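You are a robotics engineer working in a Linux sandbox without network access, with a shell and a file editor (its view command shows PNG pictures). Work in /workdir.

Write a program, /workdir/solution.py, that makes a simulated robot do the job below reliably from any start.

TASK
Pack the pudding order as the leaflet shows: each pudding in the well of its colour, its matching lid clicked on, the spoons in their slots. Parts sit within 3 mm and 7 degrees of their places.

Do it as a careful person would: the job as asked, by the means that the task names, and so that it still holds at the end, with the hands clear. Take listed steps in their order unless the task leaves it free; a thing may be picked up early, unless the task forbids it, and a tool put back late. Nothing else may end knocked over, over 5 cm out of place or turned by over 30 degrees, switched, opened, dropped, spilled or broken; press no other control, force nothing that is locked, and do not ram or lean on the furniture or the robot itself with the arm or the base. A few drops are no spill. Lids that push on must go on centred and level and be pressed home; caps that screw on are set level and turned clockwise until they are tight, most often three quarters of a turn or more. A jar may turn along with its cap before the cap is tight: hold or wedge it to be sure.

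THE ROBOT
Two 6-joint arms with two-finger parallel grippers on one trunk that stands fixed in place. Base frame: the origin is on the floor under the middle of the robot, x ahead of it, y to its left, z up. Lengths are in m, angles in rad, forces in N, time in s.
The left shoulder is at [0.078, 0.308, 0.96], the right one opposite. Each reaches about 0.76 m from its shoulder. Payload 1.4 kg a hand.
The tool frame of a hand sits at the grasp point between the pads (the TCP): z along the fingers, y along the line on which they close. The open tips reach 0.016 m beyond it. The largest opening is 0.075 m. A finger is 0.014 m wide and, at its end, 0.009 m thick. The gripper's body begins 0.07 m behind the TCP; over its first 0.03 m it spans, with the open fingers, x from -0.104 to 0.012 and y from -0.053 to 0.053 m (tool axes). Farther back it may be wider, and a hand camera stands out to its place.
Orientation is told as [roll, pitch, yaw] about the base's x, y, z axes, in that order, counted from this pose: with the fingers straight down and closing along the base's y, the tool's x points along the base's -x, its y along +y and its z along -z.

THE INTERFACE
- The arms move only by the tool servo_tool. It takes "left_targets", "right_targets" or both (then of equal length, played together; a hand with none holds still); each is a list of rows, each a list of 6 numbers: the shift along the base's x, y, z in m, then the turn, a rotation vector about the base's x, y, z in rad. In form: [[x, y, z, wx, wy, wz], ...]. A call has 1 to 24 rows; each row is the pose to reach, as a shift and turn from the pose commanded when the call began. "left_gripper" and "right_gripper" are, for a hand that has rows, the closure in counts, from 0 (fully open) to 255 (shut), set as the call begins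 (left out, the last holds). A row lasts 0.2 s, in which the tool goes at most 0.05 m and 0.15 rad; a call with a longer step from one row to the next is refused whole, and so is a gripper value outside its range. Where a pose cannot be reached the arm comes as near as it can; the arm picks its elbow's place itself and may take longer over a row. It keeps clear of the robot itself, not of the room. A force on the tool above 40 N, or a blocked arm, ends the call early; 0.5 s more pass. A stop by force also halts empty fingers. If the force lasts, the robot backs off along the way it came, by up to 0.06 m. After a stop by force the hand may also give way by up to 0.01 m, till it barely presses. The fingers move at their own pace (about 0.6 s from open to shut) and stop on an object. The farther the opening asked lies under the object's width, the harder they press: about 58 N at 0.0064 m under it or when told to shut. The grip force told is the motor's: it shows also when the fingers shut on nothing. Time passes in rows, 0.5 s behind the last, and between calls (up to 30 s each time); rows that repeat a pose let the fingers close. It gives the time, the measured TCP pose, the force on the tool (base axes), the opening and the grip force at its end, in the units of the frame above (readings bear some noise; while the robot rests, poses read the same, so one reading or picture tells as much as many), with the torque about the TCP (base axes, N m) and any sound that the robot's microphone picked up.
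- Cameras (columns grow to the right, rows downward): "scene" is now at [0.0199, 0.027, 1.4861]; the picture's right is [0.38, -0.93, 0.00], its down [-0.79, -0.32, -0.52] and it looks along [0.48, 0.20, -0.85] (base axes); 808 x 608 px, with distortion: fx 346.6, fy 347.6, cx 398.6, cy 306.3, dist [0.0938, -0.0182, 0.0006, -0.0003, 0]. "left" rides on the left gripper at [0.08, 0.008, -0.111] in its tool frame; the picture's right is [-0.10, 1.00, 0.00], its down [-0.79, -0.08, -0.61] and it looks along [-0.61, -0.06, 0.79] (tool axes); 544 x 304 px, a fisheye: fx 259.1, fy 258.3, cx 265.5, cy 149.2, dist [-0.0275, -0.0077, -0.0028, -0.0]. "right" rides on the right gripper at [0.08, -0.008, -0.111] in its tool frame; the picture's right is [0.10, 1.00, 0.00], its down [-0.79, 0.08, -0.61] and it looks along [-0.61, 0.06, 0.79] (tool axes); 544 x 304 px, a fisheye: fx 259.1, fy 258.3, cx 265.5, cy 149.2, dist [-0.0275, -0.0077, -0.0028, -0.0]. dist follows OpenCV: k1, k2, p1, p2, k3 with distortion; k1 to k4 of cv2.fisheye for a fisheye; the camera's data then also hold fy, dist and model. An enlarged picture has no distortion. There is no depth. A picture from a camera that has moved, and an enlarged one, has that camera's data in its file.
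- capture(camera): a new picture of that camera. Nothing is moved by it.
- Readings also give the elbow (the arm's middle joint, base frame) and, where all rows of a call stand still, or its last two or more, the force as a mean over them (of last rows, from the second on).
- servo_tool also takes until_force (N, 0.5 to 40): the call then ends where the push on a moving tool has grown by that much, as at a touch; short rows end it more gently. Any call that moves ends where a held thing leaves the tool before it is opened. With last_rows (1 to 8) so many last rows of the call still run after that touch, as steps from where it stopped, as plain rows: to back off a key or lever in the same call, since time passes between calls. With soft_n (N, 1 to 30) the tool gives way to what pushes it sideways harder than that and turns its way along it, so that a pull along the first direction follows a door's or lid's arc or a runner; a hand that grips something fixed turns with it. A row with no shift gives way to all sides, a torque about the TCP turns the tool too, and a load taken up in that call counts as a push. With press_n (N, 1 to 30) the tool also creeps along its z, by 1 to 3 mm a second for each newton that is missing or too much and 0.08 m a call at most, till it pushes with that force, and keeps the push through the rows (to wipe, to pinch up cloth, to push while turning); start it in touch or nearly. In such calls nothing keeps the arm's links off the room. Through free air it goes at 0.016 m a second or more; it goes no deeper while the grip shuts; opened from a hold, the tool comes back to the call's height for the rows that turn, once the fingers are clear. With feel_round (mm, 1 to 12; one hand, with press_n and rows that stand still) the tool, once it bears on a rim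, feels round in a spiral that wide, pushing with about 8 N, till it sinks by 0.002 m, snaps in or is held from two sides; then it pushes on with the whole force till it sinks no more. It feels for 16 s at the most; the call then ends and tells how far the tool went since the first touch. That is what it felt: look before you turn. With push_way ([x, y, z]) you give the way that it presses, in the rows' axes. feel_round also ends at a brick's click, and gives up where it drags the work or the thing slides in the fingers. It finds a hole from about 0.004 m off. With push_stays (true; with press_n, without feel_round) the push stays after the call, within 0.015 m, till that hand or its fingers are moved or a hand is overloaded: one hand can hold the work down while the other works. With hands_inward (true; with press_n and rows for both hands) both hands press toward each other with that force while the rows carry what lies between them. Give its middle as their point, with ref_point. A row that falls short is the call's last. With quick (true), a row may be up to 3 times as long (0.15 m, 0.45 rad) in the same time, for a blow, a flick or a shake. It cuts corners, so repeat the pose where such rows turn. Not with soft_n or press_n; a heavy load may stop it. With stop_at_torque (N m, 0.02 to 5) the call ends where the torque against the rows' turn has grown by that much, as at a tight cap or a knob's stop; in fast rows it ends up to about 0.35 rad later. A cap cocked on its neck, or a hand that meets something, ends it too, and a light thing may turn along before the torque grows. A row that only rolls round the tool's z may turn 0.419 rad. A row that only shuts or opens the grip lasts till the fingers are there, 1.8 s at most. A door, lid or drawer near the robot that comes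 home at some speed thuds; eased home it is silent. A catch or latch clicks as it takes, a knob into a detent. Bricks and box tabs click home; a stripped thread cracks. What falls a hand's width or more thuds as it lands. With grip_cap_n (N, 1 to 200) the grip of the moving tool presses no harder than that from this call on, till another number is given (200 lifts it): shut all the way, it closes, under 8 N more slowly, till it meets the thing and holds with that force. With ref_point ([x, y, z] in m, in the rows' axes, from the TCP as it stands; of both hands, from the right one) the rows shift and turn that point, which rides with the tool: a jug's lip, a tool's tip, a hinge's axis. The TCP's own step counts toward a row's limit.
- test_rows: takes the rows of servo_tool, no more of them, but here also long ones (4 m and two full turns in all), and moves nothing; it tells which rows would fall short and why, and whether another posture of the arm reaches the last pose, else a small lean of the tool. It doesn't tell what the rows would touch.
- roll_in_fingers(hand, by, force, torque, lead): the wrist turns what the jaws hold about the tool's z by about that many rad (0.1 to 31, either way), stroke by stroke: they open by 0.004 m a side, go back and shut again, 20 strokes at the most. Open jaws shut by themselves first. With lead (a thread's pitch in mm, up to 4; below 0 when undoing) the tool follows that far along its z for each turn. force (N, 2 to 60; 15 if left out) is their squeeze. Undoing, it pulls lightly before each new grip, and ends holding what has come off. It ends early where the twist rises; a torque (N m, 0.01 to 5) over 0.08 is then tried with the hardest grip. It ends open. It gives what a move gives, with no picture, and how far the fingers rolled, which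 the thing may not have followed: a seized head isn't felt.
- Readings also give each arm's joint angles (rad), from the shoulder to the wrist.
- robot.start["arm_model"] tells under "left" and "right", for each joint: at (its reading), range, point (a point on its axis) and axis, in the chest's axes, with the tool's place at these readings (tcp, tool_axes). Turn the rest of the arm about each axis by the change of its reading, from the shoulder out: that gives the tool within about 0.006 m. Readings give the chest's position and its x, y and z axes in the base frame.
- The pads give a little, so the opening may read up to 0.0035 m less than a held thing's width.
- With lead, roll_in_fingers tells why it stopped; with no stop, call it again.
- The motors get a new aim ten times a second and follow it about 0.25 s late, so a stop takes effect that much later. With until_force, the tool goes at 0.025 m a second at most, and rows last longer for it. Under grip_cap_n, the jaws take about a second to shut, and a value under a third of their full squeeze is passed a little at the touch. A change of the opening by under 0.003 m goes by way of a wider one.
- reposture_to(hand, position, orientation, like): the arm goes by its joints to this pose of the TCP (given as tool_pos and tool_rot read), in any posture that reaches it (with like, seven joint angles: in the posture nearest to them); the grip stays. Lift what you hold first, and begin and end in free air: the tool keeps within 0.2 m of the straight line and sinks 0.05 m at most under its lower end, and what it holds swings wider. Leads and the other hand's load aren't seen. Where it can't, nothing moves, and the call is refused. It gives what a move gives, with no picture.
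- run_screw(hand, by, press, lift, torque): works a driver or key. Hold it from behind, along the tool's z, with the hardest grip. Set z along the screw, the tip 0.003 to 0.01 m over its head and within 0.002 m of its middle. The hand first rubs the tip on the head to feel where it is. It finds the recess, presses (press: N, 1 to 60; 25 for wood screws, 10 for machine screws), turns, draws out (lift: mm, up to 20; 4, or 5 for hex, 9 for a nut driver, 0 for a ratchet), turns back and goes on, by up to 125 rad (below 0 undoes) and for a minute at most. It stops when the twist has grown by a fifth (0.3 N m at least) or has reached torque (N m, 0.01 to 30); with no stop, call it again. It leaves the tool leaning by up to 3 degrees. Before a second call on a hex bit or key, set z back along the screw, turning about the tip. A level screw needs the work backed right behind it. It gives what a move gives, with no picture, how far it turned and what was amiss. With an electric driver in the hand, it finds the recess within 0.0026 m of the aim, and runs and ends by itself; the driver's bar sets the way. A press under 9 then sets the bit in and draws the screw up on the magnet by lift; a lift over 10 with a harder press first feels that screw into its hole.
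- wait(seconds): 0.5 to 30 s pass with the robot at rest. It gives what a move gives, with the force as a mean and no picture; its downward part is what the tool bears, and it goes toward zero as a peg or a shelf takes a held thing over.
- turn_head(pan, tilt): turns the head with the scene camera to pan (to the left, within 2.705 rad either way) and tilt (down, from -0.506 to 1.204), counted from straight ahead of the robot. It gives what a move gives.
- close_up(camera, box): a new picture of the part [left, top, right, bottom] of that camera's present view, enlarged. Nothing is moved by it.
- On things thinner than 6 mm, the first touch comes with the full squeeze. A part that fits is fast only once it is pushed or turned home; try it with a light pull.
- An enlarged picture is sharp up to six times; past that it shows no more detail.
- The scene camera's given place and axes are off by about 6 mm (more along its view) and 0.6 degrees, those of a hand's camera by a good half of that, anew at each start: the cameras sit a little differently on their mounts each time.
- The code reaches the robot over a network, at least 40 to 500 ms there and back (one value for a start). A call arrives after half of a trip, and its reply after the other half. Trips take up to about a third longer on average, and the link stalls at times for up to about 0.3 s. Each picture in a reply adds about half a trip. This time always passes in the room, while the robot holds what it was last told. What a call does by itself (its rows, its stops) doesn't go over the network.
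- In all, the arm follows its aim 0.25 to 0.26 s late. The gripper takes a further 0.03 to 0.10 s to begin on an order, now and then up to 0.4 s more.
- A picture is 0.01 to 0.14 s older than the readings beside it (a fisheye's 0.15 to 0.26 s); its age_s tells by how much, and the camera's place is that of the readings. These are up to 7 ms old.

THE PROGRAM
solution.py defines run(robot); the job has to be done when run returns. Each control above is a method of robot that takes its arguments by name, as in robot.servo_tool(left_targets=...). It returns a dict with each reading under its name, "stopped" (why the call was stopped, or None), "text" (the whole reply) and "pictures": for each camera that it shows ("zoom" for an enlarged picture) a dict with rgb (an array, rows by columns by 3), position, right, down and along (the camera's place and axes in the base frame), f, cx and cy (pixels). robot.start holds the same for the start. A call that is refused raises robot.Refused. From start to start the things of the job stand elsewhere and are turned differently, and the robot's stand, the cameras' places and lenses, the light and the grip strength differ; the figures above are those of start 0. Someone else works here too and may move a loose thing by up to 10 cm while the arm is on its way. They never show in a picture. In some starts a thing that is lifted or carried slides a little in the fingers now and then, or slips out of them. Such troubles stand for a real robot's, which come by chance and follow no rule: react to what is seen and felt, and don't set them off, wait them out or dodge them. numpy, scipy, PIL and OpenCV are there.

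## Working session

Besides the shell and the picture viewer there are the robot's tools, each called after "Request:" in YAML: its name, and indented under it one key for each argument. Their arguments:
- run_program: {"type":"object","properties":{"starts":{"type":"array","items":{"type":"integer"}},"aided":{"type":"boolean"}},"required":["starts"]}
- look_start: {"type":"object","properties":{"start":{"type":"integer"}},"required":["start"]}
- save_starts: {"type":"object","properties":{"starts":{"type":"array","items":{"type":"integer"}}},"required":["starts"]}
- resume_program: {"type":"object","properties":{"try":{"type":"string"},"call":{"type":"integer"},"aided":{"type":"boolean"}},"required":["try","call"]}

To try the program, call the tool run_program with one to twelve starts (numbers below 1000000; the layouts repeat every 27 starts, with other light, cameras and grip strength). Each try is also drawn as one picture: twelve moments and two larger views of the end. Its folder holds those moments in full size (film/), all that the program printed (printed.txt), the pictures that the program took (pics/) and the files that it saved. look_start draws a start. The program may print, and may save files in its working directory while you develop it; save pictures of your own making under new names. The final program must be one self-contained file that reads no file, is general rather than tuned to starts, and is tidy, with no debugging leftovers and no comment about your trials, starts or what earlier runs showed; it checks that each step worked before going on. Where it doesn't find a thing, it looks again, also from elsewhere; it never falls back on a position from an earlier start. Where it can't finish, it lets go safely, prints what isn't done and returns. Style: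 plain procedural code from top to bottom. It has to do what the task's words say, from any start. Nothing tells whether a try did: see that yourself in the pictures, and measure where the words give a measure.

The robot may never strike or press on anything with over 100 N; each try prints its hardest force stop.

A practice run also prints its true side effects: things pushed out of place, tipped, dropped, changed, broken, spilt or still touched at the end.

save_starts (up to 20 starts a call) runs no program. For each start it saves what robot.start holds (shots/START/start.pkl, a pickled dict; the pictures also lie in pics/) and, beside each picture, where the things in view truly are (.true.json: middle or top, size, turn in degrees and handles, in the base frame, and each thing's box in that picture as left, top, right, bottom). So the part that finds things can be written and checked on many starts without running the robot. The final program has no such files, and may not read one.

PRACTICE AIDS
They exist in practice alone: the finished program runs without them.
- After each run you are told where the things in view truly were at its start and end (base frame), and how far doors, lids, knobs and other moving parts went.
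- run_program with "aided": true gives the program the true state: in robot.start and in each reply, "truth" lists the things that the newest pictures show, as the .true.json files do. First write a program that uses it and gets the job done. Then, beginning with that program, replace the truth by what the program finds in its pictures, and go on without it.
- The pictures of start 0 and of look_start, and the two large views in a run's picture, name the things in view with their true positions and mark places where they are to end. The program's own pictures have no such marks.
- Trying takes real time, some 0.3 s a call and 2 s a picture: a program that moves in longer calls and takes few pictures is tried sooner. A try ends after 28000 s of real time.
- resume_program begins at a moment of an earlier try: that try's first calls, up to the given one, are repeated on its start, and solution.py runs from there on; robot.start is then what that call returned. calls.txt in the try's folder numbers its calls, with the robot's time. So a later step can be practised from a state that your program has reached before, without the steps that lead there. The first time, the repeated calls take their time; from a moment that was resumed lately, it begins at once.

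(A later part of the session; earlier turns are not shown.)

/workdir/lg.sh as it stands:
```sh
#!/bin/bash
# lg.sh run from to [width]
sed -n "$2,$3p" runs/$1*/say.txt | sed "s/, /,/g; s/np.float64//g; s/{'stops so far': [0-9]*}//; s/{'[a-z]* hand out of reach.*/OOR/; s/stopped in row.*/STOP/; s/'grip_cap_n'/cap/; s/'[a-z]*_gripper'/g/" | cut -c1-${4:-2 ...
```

```bash
cd /workdir && n=$(grep -n "PUT spoon:2" runs/031_start121/say.txt | head -1| cut -d: -f1) && ./lg.sh 031_start121 $n $((n+62)) 330 | sed 's/ [rs]\/\(cu\|li\)[a-z]*=[0-9.]*//g; s/target \[0.0,0.0,0.0\] \[0.0,0.0,0.0\]//; s/ F \[.*//; s/bias [^ ]* [^ ]*//' | grep -v homed | cut -c1-200
```

```text
[92 266] PUT spoon:2 r 30 0.003 spin 90.1 cost 0.2 slot:2
[93 269]   servo r 12 cmd [-45.4,161.5,6.5] [1.4,0.9,-0.2] miss [0.1,-0.7,6.1] [0.5,-0.7,-0.2]
[95 269] LOOK fit87 r slot:2 ok hand [-3.8,-0.3,-3.5] [-0.5,0.1,0.4]    inhand [0.2,0.3,-3.2] [-0.2,-0.1,-0.2] fix [0.97,0.97] r/sp0=1.00 r/sp1=0.92 r/sp2=0.98 s/sp0=0.95 s/sp1=0.96 s/sp2=1.00
[96 273]   servo r 3 cmd [3.2,1.1,-18.6] [-0.0,0.5,-0.5] miss [-3.6,0.9,1.6] [-0.2,0.2,0.4]
[97 274]   servo r 2 cmd [2.9,-0.5,-3.7] [0.1,-0.1,-0.3] miss [0.6,0.4,0.1] [-0.0,-0.1,-0.0]
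[99 274] LOOK fit88 r slot:2 ok hand [-0.2,0.5,0.1] [-0.0,-0.0,0.1]    inhand [2.4,0.3,4.2] [-0.4,0.0,0.3] fix [0.98,0.98] r/sp1=1.00 r/sp2=0.88 s/sp0=0.96 s/sp1=0.97 s/sp2=0.87
[100 278]   servo r 2 cmd [-1.0,-1.5,2.9] [0.1,-0.2,-0.0] miss [-1.6,-0.8,-6.9] [-0.3,0.6,0.0]
[101 280]   servo r 2 cmd [1.3,0.5,6.0] [0.2,-0.5,-0.0] miss [-0.4,-0.2,-1.3] [-0.1,0.1,0.1]
[102 281]   servo r 2 cmd [0.4,0.2,2.3] [0.2,-0.2,-0.1] miss [-0.7,0.9,-0.2] [0.1,0.1,-0.0]
[103 282]   servo r 2 cmd [0.5,-0.8,0.7] [0.0,-0.2,-0.0] miss [0.6,-0.4,-0.2] [-0.0,0.2,-0.2]
[105 282] LOOK fit89 r slot:2 ok hand [-0.3,0.1,-0.4] [0.0,0.0,0.0]    inhand [-2.5,-0.1,-4.1] [0.4,-0.1,0.2] fix [0.97,0.98] r/sp1=0.95 r/sp2=0.98 s/sp0=0.96 s/sp1=0.97 s/sp2=0.97
[106 286]   servo r 2 cmd [-1.1,-0.8,-3.4] [-0.0,0.0,0.4] miss [-1.9,-1.0,0.4] [-0.0,0.2,-0.3]
[107 287]   servo r 2 cmd [1.4,0.7,-1.1] [-0.0,-0.1,0.3] miss [-0.9,-0.5,1.0] [0.0,-0.1,0.1]
[108 289]   servo r 2 cmd [0.9,0.5,-1.0] [-0.0,0.0,0.1] miss [1.2,-0.1,3.4] [0.2,-0.5,-0.1]
[109 290]   servo r 2 cmd [-0.9,0.1,-2.8] [-0.2,0.3,0.1] miss [0.6,0.1,0.5] [0.2,-0.3,0.3]
[110 291]   servo r 2 cmd [-0.6,-0.1,-1.0] [-0.2,0.3,-0.2] miss [0.1,-0.3,0.6] [-0.0,-0.1,0.1]
[112 291] LOOK fit90 r slot:2 ok hand [0.0,0.1,0.4] [0.0,-0.1,0.0]    inhand [-0.2,0.0,-0.3] [0.2,0.0,0.3] fix [0.97,0.97] r/sp1=1.00 r/sp2=0.98 s/sp0=0.96 s/sp1=0.96 s/sp2=1.00
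[113 296]   servo r 2 cmd [-1.5,-0.3,-1.5] [-0.0,0.2,0.1] miss [-0.3,-0.5,1.1] [0.0,-0.1,-0.1]
[115 296] LOOK fit91 r slot:2 ok hand [0.1,-0.2,-0.0] [0.0,-0.0,-0.0]    inhand [-0.0,0.1,-0.1] [0.1,0.0,0.3] fix [0.97,0.97] r/sp1=1.00 r/sp2=0.96 s/sp0=0.96 s/sp1=0.97 s/sp2=1.00
[116 300]   servo r 2 cmd [-1.3,-0.1,-1.5] [0.0,0.2,0.3] miss [-1.8,-1.3,-2.1] [-0.2,0.2,-0.2]
[117 301]   servo r 2 cmd [1.3,1.2,1.2] [0.1,-0.0,0.2] miss [-0.8,1.5,1.1] [0.3,0.1,0.3]
[118 303]   servo r 2 cmd [0.9,-1.1,-0.5] [-0.1,-0.1,-0.1] miss [0.5,-0.2,-0.1] [0.1,0.1,-0.1]
[120 303] LOOK fit92 r slot:2 ok hand [-0.0,0.1,0.5] [-0.0,0.0,-0.0]    inhand [0.2,0.1,0.5] [-0.1,-0.0,0.2] fix [0.97,0.97] r/sp1=0.95 r/sp2=0.94 s/sp0=0.96 s/sp1=0.96 s/sp2=0.99
[121 307]   servo r 2 cmd [-1.4,-0.8,-0.0] [-0.1,-0.2,0.1] miss [-0.2,-1.4,-1.0] [-0.0,0.4,-0.1]
[122 308]   servo r 2 cmd [0.0,1.0,0.7] [-0.0,-0.3,0.1] miss [0.1,-0.5,-1.1] [-0.2,-0.0,0.1]
[123 309]   servo r 2 cmd [-0.2,0.7,1.0] [0.1,-0.1,-0.0] miss [-0.9,0.4,-0.9] [-0.1,0.1,0.1]
[124 310]   servo r 2 cmd [0.7,-0.1,0.9] [0.1,-0.1,-0.1] miss [0.2,-0.3,-0.8] [-0.1,0.0,0.0]
[126 310] LOOK fit93 r slot:2 ok hand [1.1,-1.5,-0.7] [0.0,0.0,-0.2]    inhand [-0.2,-0.0,-0.4] [0.2,0.0,0.0] fix [0.97,0.98] r/sp1=0.94 r/sp2=0.94 s/sp0=0.96 s/sp1=0.96 s/sp2=1.00
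[127 314]   servo r 2 cmd [-2.1,0.8,1.1] [0.1,0.1,0.2] miss [-1.6,-1.5,-2.5] [0.0,0.4,-0.0]
[128 316]   servo r 2 cmd [1.0,1.4,2.2] [0.0,-0.2,0.1] miss [0.1,-0.1,2.2] [0.1,-0.1,0.0]
[130 316] LOOK fit94 r slot:2 ok hand [0.4,-0.4,-0.2] [-0.0,-0.0,-0.0]    inhand [-0.0,-0.1,-0.0] [0.0,0.0,0.0] fix [0.97,0.97] r/sp1=0.90 r/sp2=0.98 s/sp0=0.96 s/sp1=0.96 s/sp2=1.00
[131 319]   servo r 2 cmd [-1.8,-0.0,-1.4] [-0.0,0.1,0.1] miss [-1.5,-0.2,-1.8] [-0.0,0.2,0.0]
[132 321]   servo r 2 cmd [1.0,0.2,1.1] [-0.0,-0.1,0.1] miss [-1.4,-0.6,-1.3] [-0.1,0.2,-0.0]
[133 322]   servo r 2 cmd [1.3,0.6,1.2] [0.1,-0.2,0.0] miss [-0.2,-0.0,1.1] [0.0,-0.3,-0.1]
[135 322] LOOK fit95 r slot:2 ok hand [-0.0,-0.1,-0.0] [0.0,0.0,0.0]    inhand [-0.0,0.0,0.0] [-0.1,0.0,0.1] fix [0.97,0.97] r/sp1=1.00 r/sp2=0.96 s/sp0=0.97 s/sp1=0.97 s/sp2=0.99
[136 326]   servo r 2 cmd [-1.1,-0.6,-0.6] [0.0,0.1,0.1] miss [-1.1,-0.7,-0.5] [-0.0,0.0,-0.1]
[137 327]   servo r 2 cmd [0.7,0.5,0.2] [0.0,0.0,0.1] miss [1.8,0.6,5.4] [0.3,-0.5,0.2]
[138 329]   servo r 2 cmd [-1.5,-0.6,-4.1] [-0.2,0.3,-0.1] miss [0.0,-0.3,-0.9] [-0.0,0.0,0.0]
[140 329] LOOK fit96 r slot:2 ok hand [-0.2,0.3,0.3] [-0.0,-0.0,0.1]    inhand [0.0,-0.0,-0.1] [0.1,0.0,-0.0] fix [0.97,0.98] r/sp1=0.95 r/sp2=0.98 s/sp0=0.96 s/sp1=0.97 s/sp2=1.00
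[141 333]   servo r 2 cmd [-1.2,-0.7,-0.6] [-0.0,0.2,-0.1] miss [-2.2,-1.9,-1.3] [-0.3,0.3,0.1]
[142 334]   servo r 2 cmd [1.8,1.6,0.7] [0.2,-0.1,-0.1] miss [1.2,0.7,3.5] [0.4,-0.4,0.2]
[143 335]   servo r 2 cmd [-0.8,-0.6,-2.4] [-0.2,0.2,-0.1] miss [0.2,0.8,0.3] [0.2,-0.1,0.1]
[144 337]   servo r 2 cmd [-0.3,-0.7,-0.8] [-0.2,0.1,-0.1] miss [-0.7,-1.3,-3.6] [-0.2,0.4,-0.3]
[145 338]   servo r 2 cmd [0.7,1.1,2.6] [0.1,-0.2,0.1] miss [-1.0,0.2,0.3] [0.1,0.1,-0.0]
[145 338] RAISE it does not go into its place
[146 340]   wait 15.1 2.4 None
[146 340] PUT spoon:2 r 30 0.003 spin 90.1 cost 0.2 slot:2
[147 342]   servo r 8 cmd [0.6,-0.3,17.4] [-0.0,-0.2,0.1] miss [-0.1,0.6,1.0] [0.0,0.3,-0.1]
[149 342] LOOK fit97 r slot:2 ok hand [-0.7,0.3,-0.2] [0.0,0.0,-0.0]    inhand [0.1,-0.2,0.3] [0.1,-0.0,0.0] fix [0.98,0.98] r/sp1=0.90 r/sp2=0.95 s/sp0=0.96 s/sp1=0.97 s/sp2=1.00
[150 346]   servo r 3 cmd [-0.7,-1.6,-14.8] [-0.0,-0.1,0.3] miss [-2.3,-1.5,-4.4] [-0.2,0.2,0.2]
[151 348]   servo r 2 cmd [1.9,1.3,1.0] [0.1,-0.1,-0.1] miss [-0.0,1.0,3.6] [0.2,-0.4,0.2]
[152 349]   servo r 2 cmd [0.2,-0.7,-2.5] [-0.1,0.2,-0.2] miss [0.0,0.7,1.6] [0.1,-0.2,0.2]
[153 350]   servo r 2 cmd [0.0,-0.7,-1.8] [-0.1,0.2,-0.2] miss [0.8,-0.0,-0.3] [0.1,0.1,-0.2]
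```

```bash
cd /workdir && for r in 023_start46 023_start47; do n=$(grep -n "RAISE the fingers" runs/$r/say.txt | head -1| cut -d: -f1); ./lg.sh $r $((n-24)) $((n+12)) 400 | grep "PICK\|LOOK\|RAISE\|cap\|FORGET\|SURVEY" | sed 's/ s\/.*unconfirmed//' | cut -c1-220; done; cat show.py | head -30
```

```text
[223 501] LOOK fit135 l well:berry ok hand [-1.1,-0.0,-0.4] [-0.0,-0.2,-0.0] bias [-10.0,1.3,-0.3] [-1.3,0.9,3.7]  target [0.0,0.0,0.0] [0.0,0.0,0.0] inhand [0.9,-0.0,1.3] [-0.1,0.7,0.1] fix [0.94] l/cuman=0.84 l/cucoc=0
[230 513]   servo l 1 cmd [0.0,0.0,0.0] [0.0,0.0,0.0] miss [0.2,-0.1,-0.1] [-0.0,-0.4,0.0] F [1.6,-0.9,0.0] w 65.3 0.0 {cap: 200,g: 34}  
[232 515] LOOK fit136 l cup:berry ok hand [0.3,0.4,0.1] [0.0,-0.0,0.0] bias [-9.7,1.7,-0.2] [-1.3,0.8,3.7]  target [0.5,0.3,0.7] [-0.1,-0.1,-0.0] fix [0.97] l/cuber=0.98
[236 522] SURVEY fit137 fits 1 carrier 0.94 [-0.1,-0.0] [] new {}
[236 522] PICK lid:matcha l 25 0.06 spin -102.8 cost 0.2 None [294.4,-71.9,747.8] real 1094
[239 536] LOOK fit138 l lid:matcha ok hand [1.9,1.4,-2.0] [0.6,-0.2,-0.0] bias [-8.8,6.7,-2.2] [0.9,1.5,3.6]  target [-0.1,-1.0,0.0] [-0.0,0.0,0.0] fix [0.74] l/limat=0.89 l/liman=1.00
[242 543]   servo l 1 cmd [0.0,0.0,0.0] [0.0,0.0,0.0] miss [-0.2,0.4,-1.6] [0.2,0.2,-0.1] F [-0.3,1.3,0.2] w 0.0 40.5 {cap: 200,g: 255}  
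[242 543] RAISE the fingers did not close on it
[243 544]   servo l 1 cmd [0.0,0.0,0.0] [0.0,0.0,0.0] miss [-6.5,0.3,1.1] [0.1,1.6,-0.2] F [-1.1,1.9,0.8] w 72.4 0.2 {cap: 200,g: 10}  
[248 555] FORGET lid:matcha
[248 555] SURVEY fit139 fits 2 carrier 0.94 [-0.1,-0.0] [] new {'lid:matcha': ([248.2,-131.9],None)}
[248 555] PICK lid:matcha l 18 0.06 spin -66.5 cost 0.0 None [248.2,-131.9,748.0] real 1144
[251 571] LOOK fit141 l lid:matcha ok hand [-0.4,0.7,-1.8] [0.1,-0.0,0.0] bias [-9.6,5.1,-3.6] [-0.2,1.1,3.8]  target [0.0,-0.4,0.0] [-0.0,0.0,0.0] fix [0.0] l/limat=0.92
[265 567]   servo r 1 cmd [0.0,0.0,0.0] [0.0,0.0,0.0] miss [-0.2,0.4,-0.9] [0.0,0.0,0.0] F [0.1,-0.6,1.2] w 58.3 58.6 {cap: 200,g: 255}  
[269 575] LOOK fit158 r cup:mango ok hand [1.3,-0.2,0.8] [-0.5,-0.2,-0.2] bias [2.5,-13.4,-3.5] [-2.0,3.6,-2.8]  target [-0.2,-0.4,0.2] [-0.4,-0.0,0.0] inhand [0.7,0.2,-2.1] [-0.1,-0.0,0.0] fix [0.92] r/cuman=0.97 r/cuco
[273 582]   servo r 1 cmd [0.0,0.0,0.0] [0.0,0.0,0.0] miss [-0.3,-0.7,-1.0] [-0.2,0.3,-0.1] F [-2.5,-0.3,0.9] w 72.6 0.0 {cap: 200,g: 10}  
[275 583] LOOK fit159 r lid:mango ok hand [0.2,0.1,-0.6] [0.0,0.0,-0.0] bias [2.8,-13.4,-3.6] [-2.1,3.5,-2.9]  target [0.0,0.7,-0.8] [0.3,-0.0,0.0] fix [0.97] r/cucoc=0.97 r/liman=0.96
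[279 591] SURVEY fit160 fits 1 carrier 0.91 [0.0,-0.0] [] new {}
[279 591] PICK lid:cocoa r 18 0.06 spin 46.4 cost 0.5 None [372.6,-207.2,747.9] real 1282
[281 602] LOOK fit161 r lid:cocoa ok hand [1.2,0.7,1.5] [0.0,-0.3,0.3] bias [1.4,-7.3,-3.5] [-0.2,3.9,-2.3]  target [0.6,1.3,0.0] [-0.0,-0.0,-0.0] fix [0.8] r/licoc=0.95
[284 607]   servo r 1 cmd [0.0,0.0,0.0] [0.0,0.0,0.0] miss [-1.0,0.4,-0.4] [0.4,0.3,0.3] F [-0.1,0.0,-0.7] w 0.4 45.0 {cap: 200,g: 255}  
[284 607] RAISE the fingers did not close on it
[285 608]   servo r 1 cmd [0.0,0.0,0.0] [0.0,0.0,0.0] miss [0.1,0.4,-0.3] [0.1,-0.1,-0.1] F [1.2,0.0,0.0] w 71.8 0.1 {cap: 200,g: 10}  
[289 615] FORGET lid:cocoa
[289 615] SURVEY fit162 fits 2 carrier 0.91 [0.2,0.2] [] new {'lid:cocoa': ([302.0,-140.9],None)}
[289 615] PICK lid:cocoa l 10 0.06 spin -106.2 cost 0.1 None [302.0,-140.9,748.0] real 1313
[292 630] LOOK fit164 l lid:cocoa ok hand [2.0,0.3,-0.7] [0.3,-0.1,-0.0] bias [8.2,5.6,-3.1] [2.5,-1.1,-0.0]  target [-2.1,-0.3,0.0] [-0.0,0.0,0.0] fix [0.0] l/licoc=0.90
"""show.py run fit[:kind:label]... [raw] [re] [h=..] [c=..] [r=..]"""
from dev import *
a=sys.argv[2:]; o={x.split('=')[0]:float(x.split('=')[1]) for x in a if '=' in x}; ims=[];nms=[]
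for x in a:
    if not x[0].isdigit(): continue
    q=x.split(':'); r=load(sys.argv[1],int(q[0])); P=refit(r)[0] if 're' in a else r['out']
    for v in r['views']:
        L=[overlay(P,v,r['names'])]
        if 'raw' in a: L.append(overlay(P,v,[]))
        if 'only' in a: L=[overlay(P,v,[])]
        for im in L:
            if len(q)>1: im=crop(im,P,v,middle(P,(q[1],int(q[2]) if q[2].isdigit() else q[2])),o.get('r',0.06))
            ims.append(im); nms.append(x)
mont('tmp/a.png',ims,int(o.get('c',3)),int(o.get('h',500)),nms)
```

```bash
cd /workdir; wc -l src/*.py; cat src/10_head.py src/20_shapes.py
```

```text
  164 src/10_head.py
  136 src/20_shapes.py
  259 src/30_see.py
  123 src/35_arm.py
  253 src/40_find.py
  265 src/50_plan.py
  125 src/60_move.py
  319 src/70_job.py
 1644 total
"""Pack the pudding order in the leaflet's order: spoons, back puddings, front puddings, lids.

Every part is located by fitting a model of its edges to close-up pictures. The same fits tell how far
each hand truly is from its readings, so all goals are worked out as true poses (4x4 matrices in the
base frame) and turned into readings only when an arm moves. Things are named by pairs such as
("cup", "mango"), and world["poses"] holds the pose of each thing whose place is known.
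"""
import collections
import functools
import itertools

import cv2
import numpy as np
from scipy.spatial.transform import Rotation

# The kit, in metres. A part's frame has its origin in the middle of its foot and z up. The carrier's x points
# from the wells to the spoon slots. The board's frame is that of the carrier as it is first found.
BOARD_Z, DECK_Z = 0.748, 0.895
BOARD_X, BOARD_Y = (-0.155, 0.265), (-0.38, 0.38)
LEAFLET_X, SHELF_X, SHELF_Z = 0.30, 0.20, 1.243
FLOOR = 0.004
WELLS = {"matcha": (0.0255, 0.046), "mango": (0.0255, -0.046), "cocoa": (-0.0625, -0.046), "berry": (-0.0625, 0.046)}
SLOTS = [(0.0873, y) for y in (0.06, 0.02, -0.02, -0.06)]
STANDS = [(0.13, y) for y in (0.24, 0.18, -0.18, -0.24)]
HEIGHT = {"cup": 0.060, "lid": 0.014, "spoon": 0.095, "well": 0.028, "slot": 0.032, "stand": 0.028, "plate": 0.009}
LID_SEAT = 0.053
BOARD_PULL = 0.035
PARTS = ("spoon", "cup", "lid")
CARRIER = ("plate", "well", "slot")
PLATE, BOARD = ("plate", "carrier"), ("board", "kit")
HOME = {"spoon": "slot", "cup": "well", "lid": "cup"}
ORDER = [("spoon", number) for number in range(4)] + [(kind, flavour) for kind in ("cup", "lid") for flavour in WELLS]

# Solid shapes as stacks of rounded blocks: half length, half width, corner radius, bore, bottom, top.
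BLOCKS = {"cup": [(0, 0, 0.023, 0, 0, 0.02), (0, 0, 0.025, 0, 0.02, 0.045), (0, 0, 0.027, 0, 0.045, 0.06)],
          "lid": [(0, 0, 0.03, 0, 0, 0.014)],
          "spoon": [(0, 0.003, 0.0015, 0, 0, 0.066), (0, 0.0095, 0.0015, 0, 0.066, 0.095)],
          "well": [(0, 0, 0.033, 0.0228, 0, 0.015), (0, 0, 0.031, 0.0228, 0.015, 0.028)],
          "slot": [(0.0035, 0.0068, 0.003, 0, 0, 0.032)],
          "stand": [(0.0045, 0.0078, 0.003, 0, 0, 0.028)],
          "plate": [(0.115, 0.103, 0, 0, 0, 0.009)],
          "deck": [(0.16, 0.43, 0, 0, 0, DECK_Z)],
          "base": [(0, 0, 0.08, 0, -0.1, 0.045)]}

# Colours as the logarithm of red, green and blue over those of the board.
COLOURS = {("cup", "matcha"): (-0.52, -0.30, -0.97), ("cup", "mango"): (0.06, -0.16, -1.22),
           ("cup", "berry"): (-0.08, -0.49, -0.33), ("cup", "cocoa"): (-0.55, -0.91, -1.16),
           ("lid", "matcha"): (-0.84, -0.35, -1.01), ("lid", "mango"): (0.09, -0.10, -1.09),
           ("lid", "berry"): (0.10, -0.61, -0.26), ("lid", "cocoa"): (-0.70, -0.98, -1.08),
           ("well", "matcha"): (-1.03, -0.69, -1.15), ("well", "mango"): (-0.22, -0.40, -1.25),
           ("well", "berry"): (-0.37, -1.00, -0.72), ("well", "cocoa"): (-1.01, -1.24, -1.34),
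           PLATE: (-0.19, -0.28, -0.44)}

# The arm: link lengths, the wrist's place in the tool frame, the joints' ranges and how far off they may read.
ARMS = ("left", "right")
ARM_BASE = {"left": np.array([0.06, 0.3, 0.96]), "right": np.array([0.06, -0.3, 0.96])}
SHOULDER_OUT, UPPER_ARM, FOREARM, WRIST_LINK = 0.02, 0.264, 0.2522, 0.074
WRIST_IN_TOOL, CAMERA_IN_TOOL = np.array([-0.044, 0.0, -0.166]), np.array([0.08, 0.0, -0.111])
JOINT_LOW = np.array([-2.5, -1.536, 0.035, -1.536, -1.536, -2.059])
JOINT_HIGH = np.array([2.5, 2.059, 3.054, 1.536, 1.536, 2.059])
JOINT_DOUBT = np.array([0.008, 0.011, 0.017, 0.047, 0.028, 0.035])
RESTING_PLACE = np.array([0.25, 0.0, 0.01])
FULL_OPENING, EMPTY_OPENING = 0.075, 0.0009
LIGHT_GRIP, FULL_GRIP = 18, 200
POINTING_DOWN = np.diag([-1.0, 1.0, -1.0])
UP = np.array([0.0, 0.0, 1.0])


# ---------------------------------------------------------------- poses

def turn(vector):
    return Rotation.from_rotvec(vector).as_matrix()


def turn_vector(matrix):
    return Rotation.from_matrix(matrix).as_rotvec()


def length(vectors):
    return np.linalg.norm(vectors, axis=-1)


def unit(vectors):
    return vectors / (length(vectors)[..., None] + 1e-12)


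def wrapped(angle):
    return (angle + np.pi) % (2 * np.pi) - np.pi


def pose_of(position=(0, 0, 0), axes=np.eye(3)):
    pose = np.eye(4)
    pose[:3, :3], pose[:3, 3] = axes, position
    return pose


def squared_up(pose):
    return pose_of(pose[:3, 3], turn(turn_vector(pose[:3, :3])))


def spin(angle):
    return pose_of(axes=turn(UP * angle))


def inverse(pose):
    return pose_of(-pose[:3, 3] @ pose[:3, :3], pose[:3, :3].T)


def placed(pose, points):
    return np.asarray(points) @ pose[:3, :3].T + pose[:3, 3]


def seen_from(pose, points):
    return (points - pose[:3, 3]) @ pose[:3, :3]


def shifted(poses, shift):
    poses = poses.copy()
    poses[..., :3, 3] += shift
    return poses


def nudged(poses, twists):
    """The poses after a shift and a turn about their own origins, both in base axes."""
    poses = shifted(poses, twists[..., :3])
    poses[..., :3, :3] = turn(twists[..., 3:]) @ poses[..., :3, :3]
    return poses


def twist_between(start, end):
    return np.r_[end[:3, 3] - start[:3, 3], turn_vector(end[:3, :3] @ start[:3, :3].T)]


def heading(pose):
    return np.arctan2(-pose[0, 1], pose[1, 1])


def lean(pose):
    return np.arccos(np.clip(pose[2, 2], -1, 1))


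def tool_axes(yaw, tilt):
    """Fingers down, then tilted forward about the line on which they close, then turned about the vertical."""
    return turn(UP * yaw) @ turn([0, -tilt, 0]) @ POINTING_DOWN


def named(poses, *kinds):
    return [name for name in poses if name[0] in kinds]


def middle(poses, name):
    return placed(poses[name], UP * HEIGHT.get(name[0], 0) / 2)


def site_in(poses, holder):
    """A site is a pose for a part and what holds it there; None stands for the board."""
    height = {"stand": 0.0, "slot": FLOOR, "well": FLOOR, "cup": LID_SEAT}[holder[0]]
    return {"pose": poses[holder] @ pose_of(UP * height), "holder": holder}


def site_on_board(place):
    return {"pose": pose_of([*place[:2], BOARD_Z]), "holder": None}


# ---------------------------------------------------------------- shapes
# An edge sample is a row of five vectors: its point, its direction, a normal that must face the camera and
# one that must not for it to show, and its cue: how the colour on its left differs from that on its right.

TOP, BOTTOM, OUTSIDE, INSIDE, CHAMFER, ANY = (0, 1), (0, -1), (1, 0), (-1, 0), (0.6, 0.8), (0, 0)
BRIGHTER, UNKNOWN = np.ones(3), np.zeros(3)
BIRCH = np.array([0.7, 0.3, -0.65])


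def outline(radius, half_x=0.0, half_y=0.0, count=64):
    angles = (np.arange(count) + 0.5) * 2 * np.pi / count
    circle = np.c_[np.cos(angles), np.sin(angles)]
    return np.sign(circle) * (half_x, half_y) + radius * circle


def line_edges(starts, ends, facing, averted, cue):
    counts = np.maximum(1, np.round(length(ends - starts) / 0.002)).astype(int)
    shares = np.concatenate([(np.arange(count) + 0.5) / count for count in counts])[:, None]
    rows = np.stack(np.broadcast_arrays(starts, ends - starts, facing, averted, unit(cue)), 1).repeat(counts, 0)
    rows[:, 0] += shares * rows[:, 1]
    rows[:, 1] = unit(rows[:, 1])
    return rows


def rim_edges(points, height, facing, averted, cue):
    """A level, counter-clockwise rim. Its normals are given by their outward and upward parts."""
    starts = np.c_[points, np.full(len(points), height)]
    ends = np.roll(starts, -1, 0)
    out = unit(np.cross(ends - starts, UP))
    return line_edges(starts, ends, facing[0] * out + facing[1] * UP, averted[0] * out + averted[1] * UP, cue)


def side_edges(lower, low, upper, high, cue):
    """The silhouettes of a wall between two rims."""
    starts, ends = np.c_[lower, np.full(len(lower), low)], np.c_[upper, np.full(len(upper), high)]
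    after = unit(np.cross(np.roll(starts, -1, 0) - starts, ends - starts))
    before = np.roll(after, 1, 0)
    return np.vstack([line_edges(starts, ends, before, after, cue), line_edges(starts, ends, after, before, -cue)])


def slab_edges(points, low, high, cue):
    return np.vstack([rim_edges(points, high, TOP, OUTSIDE, cue), rim_edges(points, high, OUTSIDE, TOP, -cue),
                      rim_edges(points, low, OUTSIDE, BOTTOM, cue), rim_edges(points, low, BOTTOM, OUTSIDE, -cue),
                      side_edges(points, low, points, high, cue)])


def cup_edges(tint):
    def wall(height):
        return outline(0.0221 + 0.081 * height)

    return np.vstack([rim_edges(outline(0.0254), 0.0548, INSIDE, ANY, tint),
                      rim_edges(outline(0.0257), 0.06, TOP, INSIDE, tint),
                      rim_edges(outline(0.027), 0.0598, TOP, OUTSIDE, UNKNOWN),
                      rim_edges(outline(0.027), 0.0598, OUTSIDE, TOP, UNKNOWN),
                      rim_edges(wall(0.0547), 0.0547, OUTSIDE, ANY, -tint),
                      rim_edges(wall(0.022), 0.022, OUTSIDE, ANY, tint),
                      rim_edges(wall(0.0116), 0.0116, OUTSIDE, ANY, -tint),
                      rim_edges(wall(0.0), 0.001, OUTSIDE, BOTTOM, tint),
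                      side_edges(wall(0.022), 0.022, wall(0.052), 0.052, tint)])


def lid_edges(tint):
    top, skirt = outline(0.0282), outline(0.03)
    return np.vstack([rim_edges(top, 0.014, TOP, CHAMFER, tint), rim_edges(top, 0.014, CHAMFER, ANY, UNKNOWN),
                      rim_edges(skirt, 0.0123, CHAMFER, OUTSIDE, tint), rim_edges(skirt, 0.0123, OUTSIDE, ANY, UNKNOWN),
                      rim_edges(skirt, 0, OUTSIDE, BOTTOM, tint), side_edges(skirt, 0.001, skirt, 0.012, tint)])


def well_edges(tint):
    return np.vstack([rim_edges(outline(0.034), FLOOR, (1, 0.2), ANY, UNKNOWN),
                      side_edges(outline(0.034), FLOOR, outline(0.03), 0.028, UNKNOWN),
                      rim_edges(outline(0.03), 0.028, TOP, ANY, UNKNOWN),
                      rim_edges(outline(0.0269), 0.028, TOP, ANY, -BRIGHTER),
                      rim_edges(outline(0.0245), 0.025, (-0.65, 0.76), ANY, -BRIGHTER),
                      rim_edges(outline(0.018, count=32), FLOOR, TOP, ANY, tint)])


def spoon_edges():
    bowl, tip = np.linspace(-1.149, np.pi + 1.149, 33), np.linspace(-0.0045, 0.0045, 19)
    shape = np.vstack([np.c_[tip, np.interp(np.abs(tip), (0.003, 0.0045), (0, 0.004))],
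                       np.c_[0.011 * np.cos(bowl), 0.0787 + 0.0159 * np.sin(bowl)]])
    edges = slab_edges(shape, -0.00125, 0.00125, BIRCH)
    edges[:, :4] = np.roll(edges[:, :4], 1, 2)
    return edges


def finger_edges(side):
    """The outline of a fingertip as the hand's camera sees it; the origin is on the pad."""
    corners = np.array([(-0.02, 0, -0.0028), (-0.006, 0, 0.015), (0.006, 0, 0.0152), (0.006, 0.0023, 0.0152),
                        (0.006, 0.0069, -0.0098), (0.006, 0.012, -0.0225)]) * (1, side, 1)
    return line_edges(corners[:-1], corners[1:], np.array([1.0, 0, -1]), 0 * UP, side * BRIGHTER)


@functools.cache
def edges_of(name):
    kind, label = name
    tint = np.array(COLOURS.get(name, (0, 0, 0)), float)
    tint -= 0.8 * tint.mean()
    if kind in ("cup", "lid", "well"):
        return {"cup": cup_edges, "lid": lid_edges, "well": well_edges}[kind](tint)
    if kind == "spoon":
        return spoon_edges()
    if kind == "finger":
        return finger_edges(label[1])
    if kind == "stand":
        return slab_edges(outline(0.003, 0.0044, 0.0073, 16), 0, 0.0282, -BRIGHTER)
    if kind == "slot":
        return np.vstack([rim_edges(outline(0.003, 0.0035, 0.0069, 8), 0.0318, TOP, ANY, BRIGHTER),
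                          rim_edges(outline(0.001, 0.0031, 0.0062, 4), 0.032, TOP, ANY, -BRIGHTER)])
    edges = rim_edges(outline(0.0123, 0.0901, 0.0777, 24), FLOOR, TOP, ANY, UNKNOWN)
    return edges[(np.abs(edges[:, 0, :2]) > (0.068, 0.056)).all(1)]


def distance_to(kind, points):
    """The distance of points, given in a thing's own frame, from that thing; negative inside it."""
    x, y, z = np.moveaxis(points, -1, 0)
    nearest = np.inf
    for half_x, half_y, radius, bore, bottom, top in BLOCKS[kind]:
        along, across = np.abs(x) - half_x, np.abs(y) - half_y
        beside = np.hypot(np.maximum(along, 0), np.maximum(across, 0)) + np.minimum(np.maximum(along, across), 0)
        beside = np.maximum(beside - radius, bore - beside) if bore else beside - radius
        above = np.maximum(z - top, bottom - z)
        gap = np.hypot(np.maximum(beside, 0), np.maximum(above, 0)) + np.minimum(np.maximum(beside, above), 0)
        nearest = np.minimum(nearest, gap)
    return nearest


def blocks_view(name, points):
    """Which of these points, given in a thing's own frame, lie inside it."""
    if name[0] != "finger":
        return distance_to(name[0], points) < 0
    x, y, z = np.moveaxis(points * (1, name[1][1], 1), -1, 0)
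    return ((z < 0.019) & (z > -0.07) & (x < 0.008) & (x > np.minimum(z - 0.025, 2 * z))
            & (y > -0.0015) & (y < np.maximum(0.0075 - 0.18 * z, 0.005 - 0.45 * z)))
```

```bash
cd /workdir; cat src/70_job.py
```

```text
# ---------------------------------------------------------------- picking and placing

def corners_of(pose, kind):
    half = 0.012 if kind == "spoon" else 0.03
    return placed(pose, [(x, y, z) for x in (-half, half) for y in (-half, half) for z in (0, HEIGHT[kind])])


def release(robot, world, station):
    """Open the fingers a little and draw the hand back."""
    arm = station["arm"]
    world[arm]["holds"] = None
    servo(robot, world, arm, [np.zeros(6)], opening_for(station["grasp"], PUT_MARGIN), grip_cap_n=FULL_GRIP)
    glide(robot, world, arm, [shifted(world["poses"]["hand", arm], station["way"] * 0.05)], speed=0.1)


def pick(robot, world, name, station):
    """Check the part from close by, move in and close the fingers on it."""
    arm, grasp, hand, poses = station["arm"], station["grasp"], world[station["arm"]], world["poses"]
    planned, standoff = poses[name], 0.06 if name[0] == "lid" else 0.045

    def tool(distance):
        return shifted(poses[name] @ station["turn"] @ grasp["tool"], station["way"] * distance)

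    expected = strain(world, arm, tool(0)[None])[0]
    travel(robot, world, arm, tool(standoff), opening_for(grasp, PICK_MARGIN))
    for _ in range(3):
        if name not in look(robot, world, arm, corners_of(poses[name], name[0]), name):
            forget(world, name)
            raise Setback("it is not where it was seen")
        if length(poses[name][:3, 3] - planned[:3, 3]) > 0.012:
            raise Setback("it has been moved")
        if strain(world, arm, tool(0)[None])[0] > min(1.0, max(0.75, expected + 0.15)):
            raise Setback("it is a farther stretch than it seemed")
        off = twist_between(poses["hand", arm], tool(standoff))
        if length(np.cross(off[:3], station["way"])) < 0.01 and length(off[3:]) < 0.04:
            break
        glide(robot, world, arm, [tool(standoff)])

    # A stretched arm moves by fits and starts, so it goes in a few corrected steps.
    steps = (0.035, 0.024, 0.012) if strain(world, arm, tool(0)[None])[0] > 0.4 else ()
    glide(robot, world, arm, [tool(0.035)] + [tool(0.002)] * (not steps), speed=0.08)
    for distance in steps:
        home_in(robot, world, arm, tool(distance), 0.004)
    if length(home_in(robot, world, arm, tool(0), 0.0025) / (0.005, 0.005, 0.007)) > 1:
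        raise Setback("the fingers do not get to it")
    grip = inverse(poses["hand", arm]) @ poses[name] @ station["turn"]
    servo(robot, world, arm, [np.zeros(6)], 0.0, grip_cap_n=grasp["force"])
    if hand["opening"] < EMPTY_OPENING or abs(hand["opening"] - grasp["width"]) > 0.006:
        raise Setback("the fingers did not close on it")
    grip[1, 3] -= placed(grip, grasp["tool"][:3, 3])[1]
    hand.update({"holds": name, "grip": grip, "held width": hand["opening"]})
    world["holder"][name] = ("hand", arm)
    world["snapped"].discard(name)


def lift(robot, world, station):
    """Draw the held part straight up from its site, in corrected steps as long as it could jam."""
    arm, poses, site = station["arm"], world["poses"], station["site"]
    name, depth = world[arm]["holds"], depth_in(site["holder"])
    start, resting = poses["hand", arm], site["pose"][2, 3]
    for _ in range(8):
        height = poses[name][2, 3] - resting
        if height > depth + 0.008:
            return
        goal = height + 0.02 if height < depth - 0.015 else depth + 0.022
        goal += poses["hand", arm][2, 3] - height - start[2, 3]
        glide(robot, world, arm, [shifted(start, UP * goal)], speed=0.08)
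    raise Setback("it does not come free")


def press_home(robot, world, arm, name, seat):
    """Lower the held part onto its seat, press lightly and ease off again. Tells whether it got there. A spoon
    that catches would turn in the fingers and wedge, so it is hardly pressed; once half in, it drops by itself."""
    must_snap = name[0] == "lid" and seat[2, 3] > BOARD_Z + LID_SEAT
    limit, enough = (0.011, 0.014) if name[0] == "spoon" else (0.04 if must_snap else 0.025, 0.007)
    pressing = 0.0
    for _ in range(10):
        off = seat[:3, 3] - world["poses"][name][:3, 3]
        arrived = name in world["snapped"] if must_snap else off[2] > -0.003 and pressing > 0.004
        if arrived or pressing > limit - 0.004:
            break
        distance = np.clip(0.01 - off[2], 0.004, limit - max(0, pressing))
        aside = 0.5 * off.clip(-0.002, 0.002) * (1, 1, 0) * (off[2] > -0.02 or pressing > 0.003)
        pressing += push(robot, world, arm, -UP, distance, aside)
    if pressing > 0.004:
        push(robot, world, arm, UP, pressing)
    return name in world["snapped"] if must_snap else world["poses"][name][2, 3] - seat[2, 3] < enough


def put(robot, world, name, station):
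    """Carry the held part over a site, line it up by sight, press it in and let go."""
    arm, hand, poses, holder = station["arm"], world[station["arm"]], world["poses"], station["site"]["holder"]
    mouth, within = depth_in(holder), {"spoon": 0.001, "cup": 0.002, "lid": 0.001}[name[0]] if holder else 0.005
    # A tilted hand gives way forward when it meets something, so a spoon is aimed a little short.
    short = pose_of([0, -0.0018 * station["grasp"]["tool"][1, 2] * (name[0] == "spoon"), 0])

    def seat(height=0.0):
        return shifted((site_in(poses, holder) if holder else station["site"])["pose"] @ station["turn"], UP * height)

    def tool(height):
        return seat(mouth + height) @ short @ inverse(hand["grip"])

    travel(robot, world, arm, tool(0.022))
    for attempt in range(10 if name[0] == "spoon" else 5):
        points = np.vstack([corners_of(poses[name], name[0]), ball(seat()[:3, 3], 0.04), ball(seat(-0.03)[:3, 3], 0.04)])
        hidden = not holder or not in_sight(poses, arm, holder)
        seen = look(robot, world, arm, np.vstack([points, ball(seat()[:3, 3], 0.08 * hidden)]), holder)
        off = twist_between(poses[name], seat(mouth) @ short)
        if name not in seen or not (hidden or holder in seen) or length(off[:2]) > 0.012 or length(off[3:]) > 0.06:
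            glide(robot, world, arm, [tool(0.022 + 0.015 * (name not in seen) * (attempt % 2 == 0))], speed=0.1)
            continue
        if off[2] < -0.012 or length(off[:2] @ seat()[:2, :2] / (0.0014, 0.002)) > 1:
            if off[2] < -0.012:
                glide(robot, world, arm, [tool(0.008)], speed=0.06)
            home_in(robot, world, arm, tool(0.005), (within, within, 0.005), hand["grip"][:3, 3])
            if name[0] == "spoon":
                continue
        if press_home(robot, world, arm, name, seat()):
            poses[name], world["holder"][name] = seat(), holder
            return release(robot, world, station)
        lift(robot, world, {**station, "site": {"pose": seat(0.004), "holder": holder}})
    raise Setback("it does not go into its place" if name in seen else "it is not seen in the hand")


def still_held(robot, world, arm):
    """Whether the hand still has its part. The pads may close all the way on a spoon, so that takes a look."""
    hand, name = world[arm], world[arm]["holds"]
    if name:
        take_readings(world, robot.wait(seconds=1))
        hand["held width"] = hand["opening"]
        if hand["opening"] < EMPTY_OPENING and name not in look(robot, world, arm, corners_of(world["poses"][name], name[0])):
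            hand["holds"] = None
            forget(world, name)
    return bool(hand["holds"])


def set_down(robot, world, arm):
    """Lower the held part until it rests on whatever is below."""
    name, pressing = world[arm]["holds"], 0.0
    while pressing < 0.018 and world["poses"][name][2, 3] > BOARD_Z - 0.02:
        pressing += push(robot, world, arm, -UP, 0.012)
    push(robot, world, arm, UP, pressing)


def carry(robot, world, name, source, target):
    """Bring the held part to its target. If it will not go in, it is taken back to where it came from."""
    for station in (target, target, source):
        try:
            lift(robot, world, source)
            put(robot, world, name, station)
        except Setback:
            if not still_held(robot, world, source["arm"]):
                raise
        else:
            if station is target:
                return
            raise Setback("it does not go into its place")
    set_down(robot, world, source["arm"])
    raise Setback("it goes neither into its place nor back")


def transfer(robot, world, plan):
    """Move a part as planned. Whatever happens, the hand ends up empty."""
    name, arm = plan["name"], plan["pick"]["arm"]
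    try:
        pick(robot, world, name, plan["pick"])
        carry(robot, world, name, plan["pick"], plan["put"])
    except (Setback, robot.Refused):
        world["failed"].append((name, arm, id(plan["pick"]["grasp"])))
        if world[arm]["holds"]:
            forget(world, name)
        release(robot, world, plan["pick"])
        raise


def draw_board(robot, world, plan):
    """Pull the board by a stand, let go, and find where it has got to with all that is on it."""
    stand, arm, way, poses = plan["name"], plan["pick"]["arm"], plan["way"], world["poses"]
    before, gone, pulling = dict(poses), 0.0, 0.0
    try:
        pick(robot, world, stand, plan["pick"])
        while gone < BOARD_PULL - 0.003 and pulling < 0.08:
            pulling += push(robot, world, arm, way, 0.008)
            gone = (middle(poses, stand) - middle(before, stand)) @ way
        push(robot, world, arm, -way, pulling)
    finally:
        world["board drawn"] = gone > 0.012
        before = with_board_moved(before, pose_of(gone * way))
        poses.update({name: before[name] for name in named(before, "board", "stand", *CARRIER, *PARTS)})
        world["holder"].pop(stand, None)
        release(robot, world, plan["pick"])
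    park(robot, world, arm)
    find_carrier(robot, world)
    after = with_board_moved(before, poses[PLATE] @ inverse(before[PLATE]))
    poses.update({name: after[name] for name in named(before, "board", "stand", *PARTS)})
    if not world["board drawn"]:
        raise Setback("the board does not slide")


# ---------------------------------------------------------------- the job

MOST_FAILURES = 5


def hover(robot, world, arm, place):
    """Bring the open hand to where its camera looks down at a place. Tells whether the arm has such a pose."""
    outward = unit((place - ARM_BASE[arm]) * (1, 1, 0))
    tools = np.array([pose_of(place + 0.17 * UP - (0.17 * np.tan(tilt + 0.38) - 0.035) * outward,
                              tool_axes(np.arctan2(outward[1], outward[0]), tilt)) for tilt in np.arange(-0.3, 0.8, 0.1)])
    usable = (strain(world, arm, tools) < 0.3) & (clearance(world["poses"], tools, hand_spheres(FULL_OPENING)) > 0.025)
    if usable.any():
        travel(robot, world, arm, tools[usable][0], FULL_OPENING)
    return usable.any()


def calibrate(robot, world, arm, name):
    """Before a hand's first job, measure how its camera sits and how far off it reads, at the carrier or the part."""
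    for place in (middle(world["poses"], PLATE), world["poses"][name][:3, 3]):
        if hover(robot, world, arm, place):
            calibrate_mount(robot, world, arm)
            if look(robot, world, arm, ball(place, 0.11)):
                world[arm]["calibrated"] = True
                return
    raise Setback(f"the {arm} hand does not find its bearings")


def search_by_hand(robot, world, wanted):
    """Look over the board with the hands' cameras for parts that the scene camera does not show."""
    poses = world["poses"]
    places = [placed(poses[BOARD], (x, y, 0)) for y in (-0.22, 0.22, 0.0) for x in (-0.08, 0.055, 0.19)]
    for place in places:
        if all(name in poses for name in wanted):
            return
        arm, other = sorted(ARMS, key=lambda side: length(place - ARM_BASE[side]))
        park(robot, world, other)
        if hover(robot, world, arm, place):
            look(robot, world, arm, ball(place, 0.14))
            view = take_view(robot, world, arm, ball(place, 0.17))
            for name in sorted(set(wanted) - set(poses), key=lambda part: part[0]):
                seek(world, [view], name)


def note_done(world, seen):
    """Count those of these parts as done that sit in their places as they should."""
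    poses = world["poses"]
    for name in named(seen, *PARTS):
        holder = world["holder"].get(name)
        if holder == ("cup", name[1]) and name in world["snapped"]:
            world["done"].add(name)
        elif holder and (holder[0] == "slot" or holder == ("well", name[1])):
            off = middle(poses, name) - middle({name: site_in(poses, holder)["pose"]}, name)
            if length(off) < 0.003 and lean(poses[name]) < np.radians(6):
                world["done"].add(name)


def take_stock(robot, world, failures):
    """Clear the view and find all parts. Gives those that can be packed next, in the leaflet's order."""
    def clear_view():
        for arm in ARMS:
            park(robot, world, arm)

    clear_view()
    note_done(world, survey(robot, world))
    missing = [name for name in ORDER if name not in world["poses"] and failures[name] < MOST_FAILURES]
    if missing:
        search_by_hand(robot, world, missing)
        failures.update(name for name in missing if name not in world["poses"])
        clear_view()
    return [name for name in ORDER if name not in world["done"] and failures[name] < MOST_FAILURES
            and (name[0] != "lid" or ("cup", name[1]) in world["done"])]


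def next_step(world, waiting):
    """The part to pack next, and its holder. The spoons are alike, so any of them may go into any slot."""
    name = waiting[0]
    spoons = [spoon for spoon in named(waiting, "spoon") if spoon in world["poses"]]
    if not spoons:
        return name, (HOME[name[0]], name[1])
    for spoon in spoons:
        if world["holder"][spoon] in named(world["poses"], "slot"):
            return spoon, world["holder"][spoon]
    return next_spoon(world, spoons, vacant(world, "slot"))


def pack(robot, world, name, holder):
    """Make the next move toward putting a part into its holder, and check the result."""
    if name not in world["poses"]:
        raise Setback("it is not found")
    plan = plan_step(world, name, holder)
    if plan["cost"] == np.inf:
        raise Setback("it is out of reach")
    if not world[plan["pick"]["arm"]]["calibrated"]:
        return calibrate(robot, world, plan["pick"]["arm"], plan["name"])
    if plan["name"][0] == "stand":
        return draw_board(robot, world, plan)
    transfer(robot, world, plan)
    if plan["put"]["site"]["holder"] == holder:
        note_done(world, look(robot, world, plan["put"]["arm"], corners_of(world["poses"][name], name[0]), name))
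        if name not in world["done"]:
            raise Setback("it is not seen to sit right")


def run(robot):
    world, failures = new_world(robot.start), collections.Counter()
    for _ in range(60):
        name = ("the", "survey")
        try:
            waiting = take_stock(robot, world, failures)
            if not waiting:
                break
            name, holder = next_step(world, waiting)
            pack(robot, world, name, holder)
        except (Setback, robot.Refused) as setback:
            print(*name, "-", setback)
            failures[name] += 1
            if failures["the", "survey"] >= MOST_FAILURES:
                break
    left = [f"{kind} {label}" for kind, label in ORDER if (kind, label) not in world["done"]]
    print("Not packed: " + ", ".join(left) if left else "The order is packed.")
```

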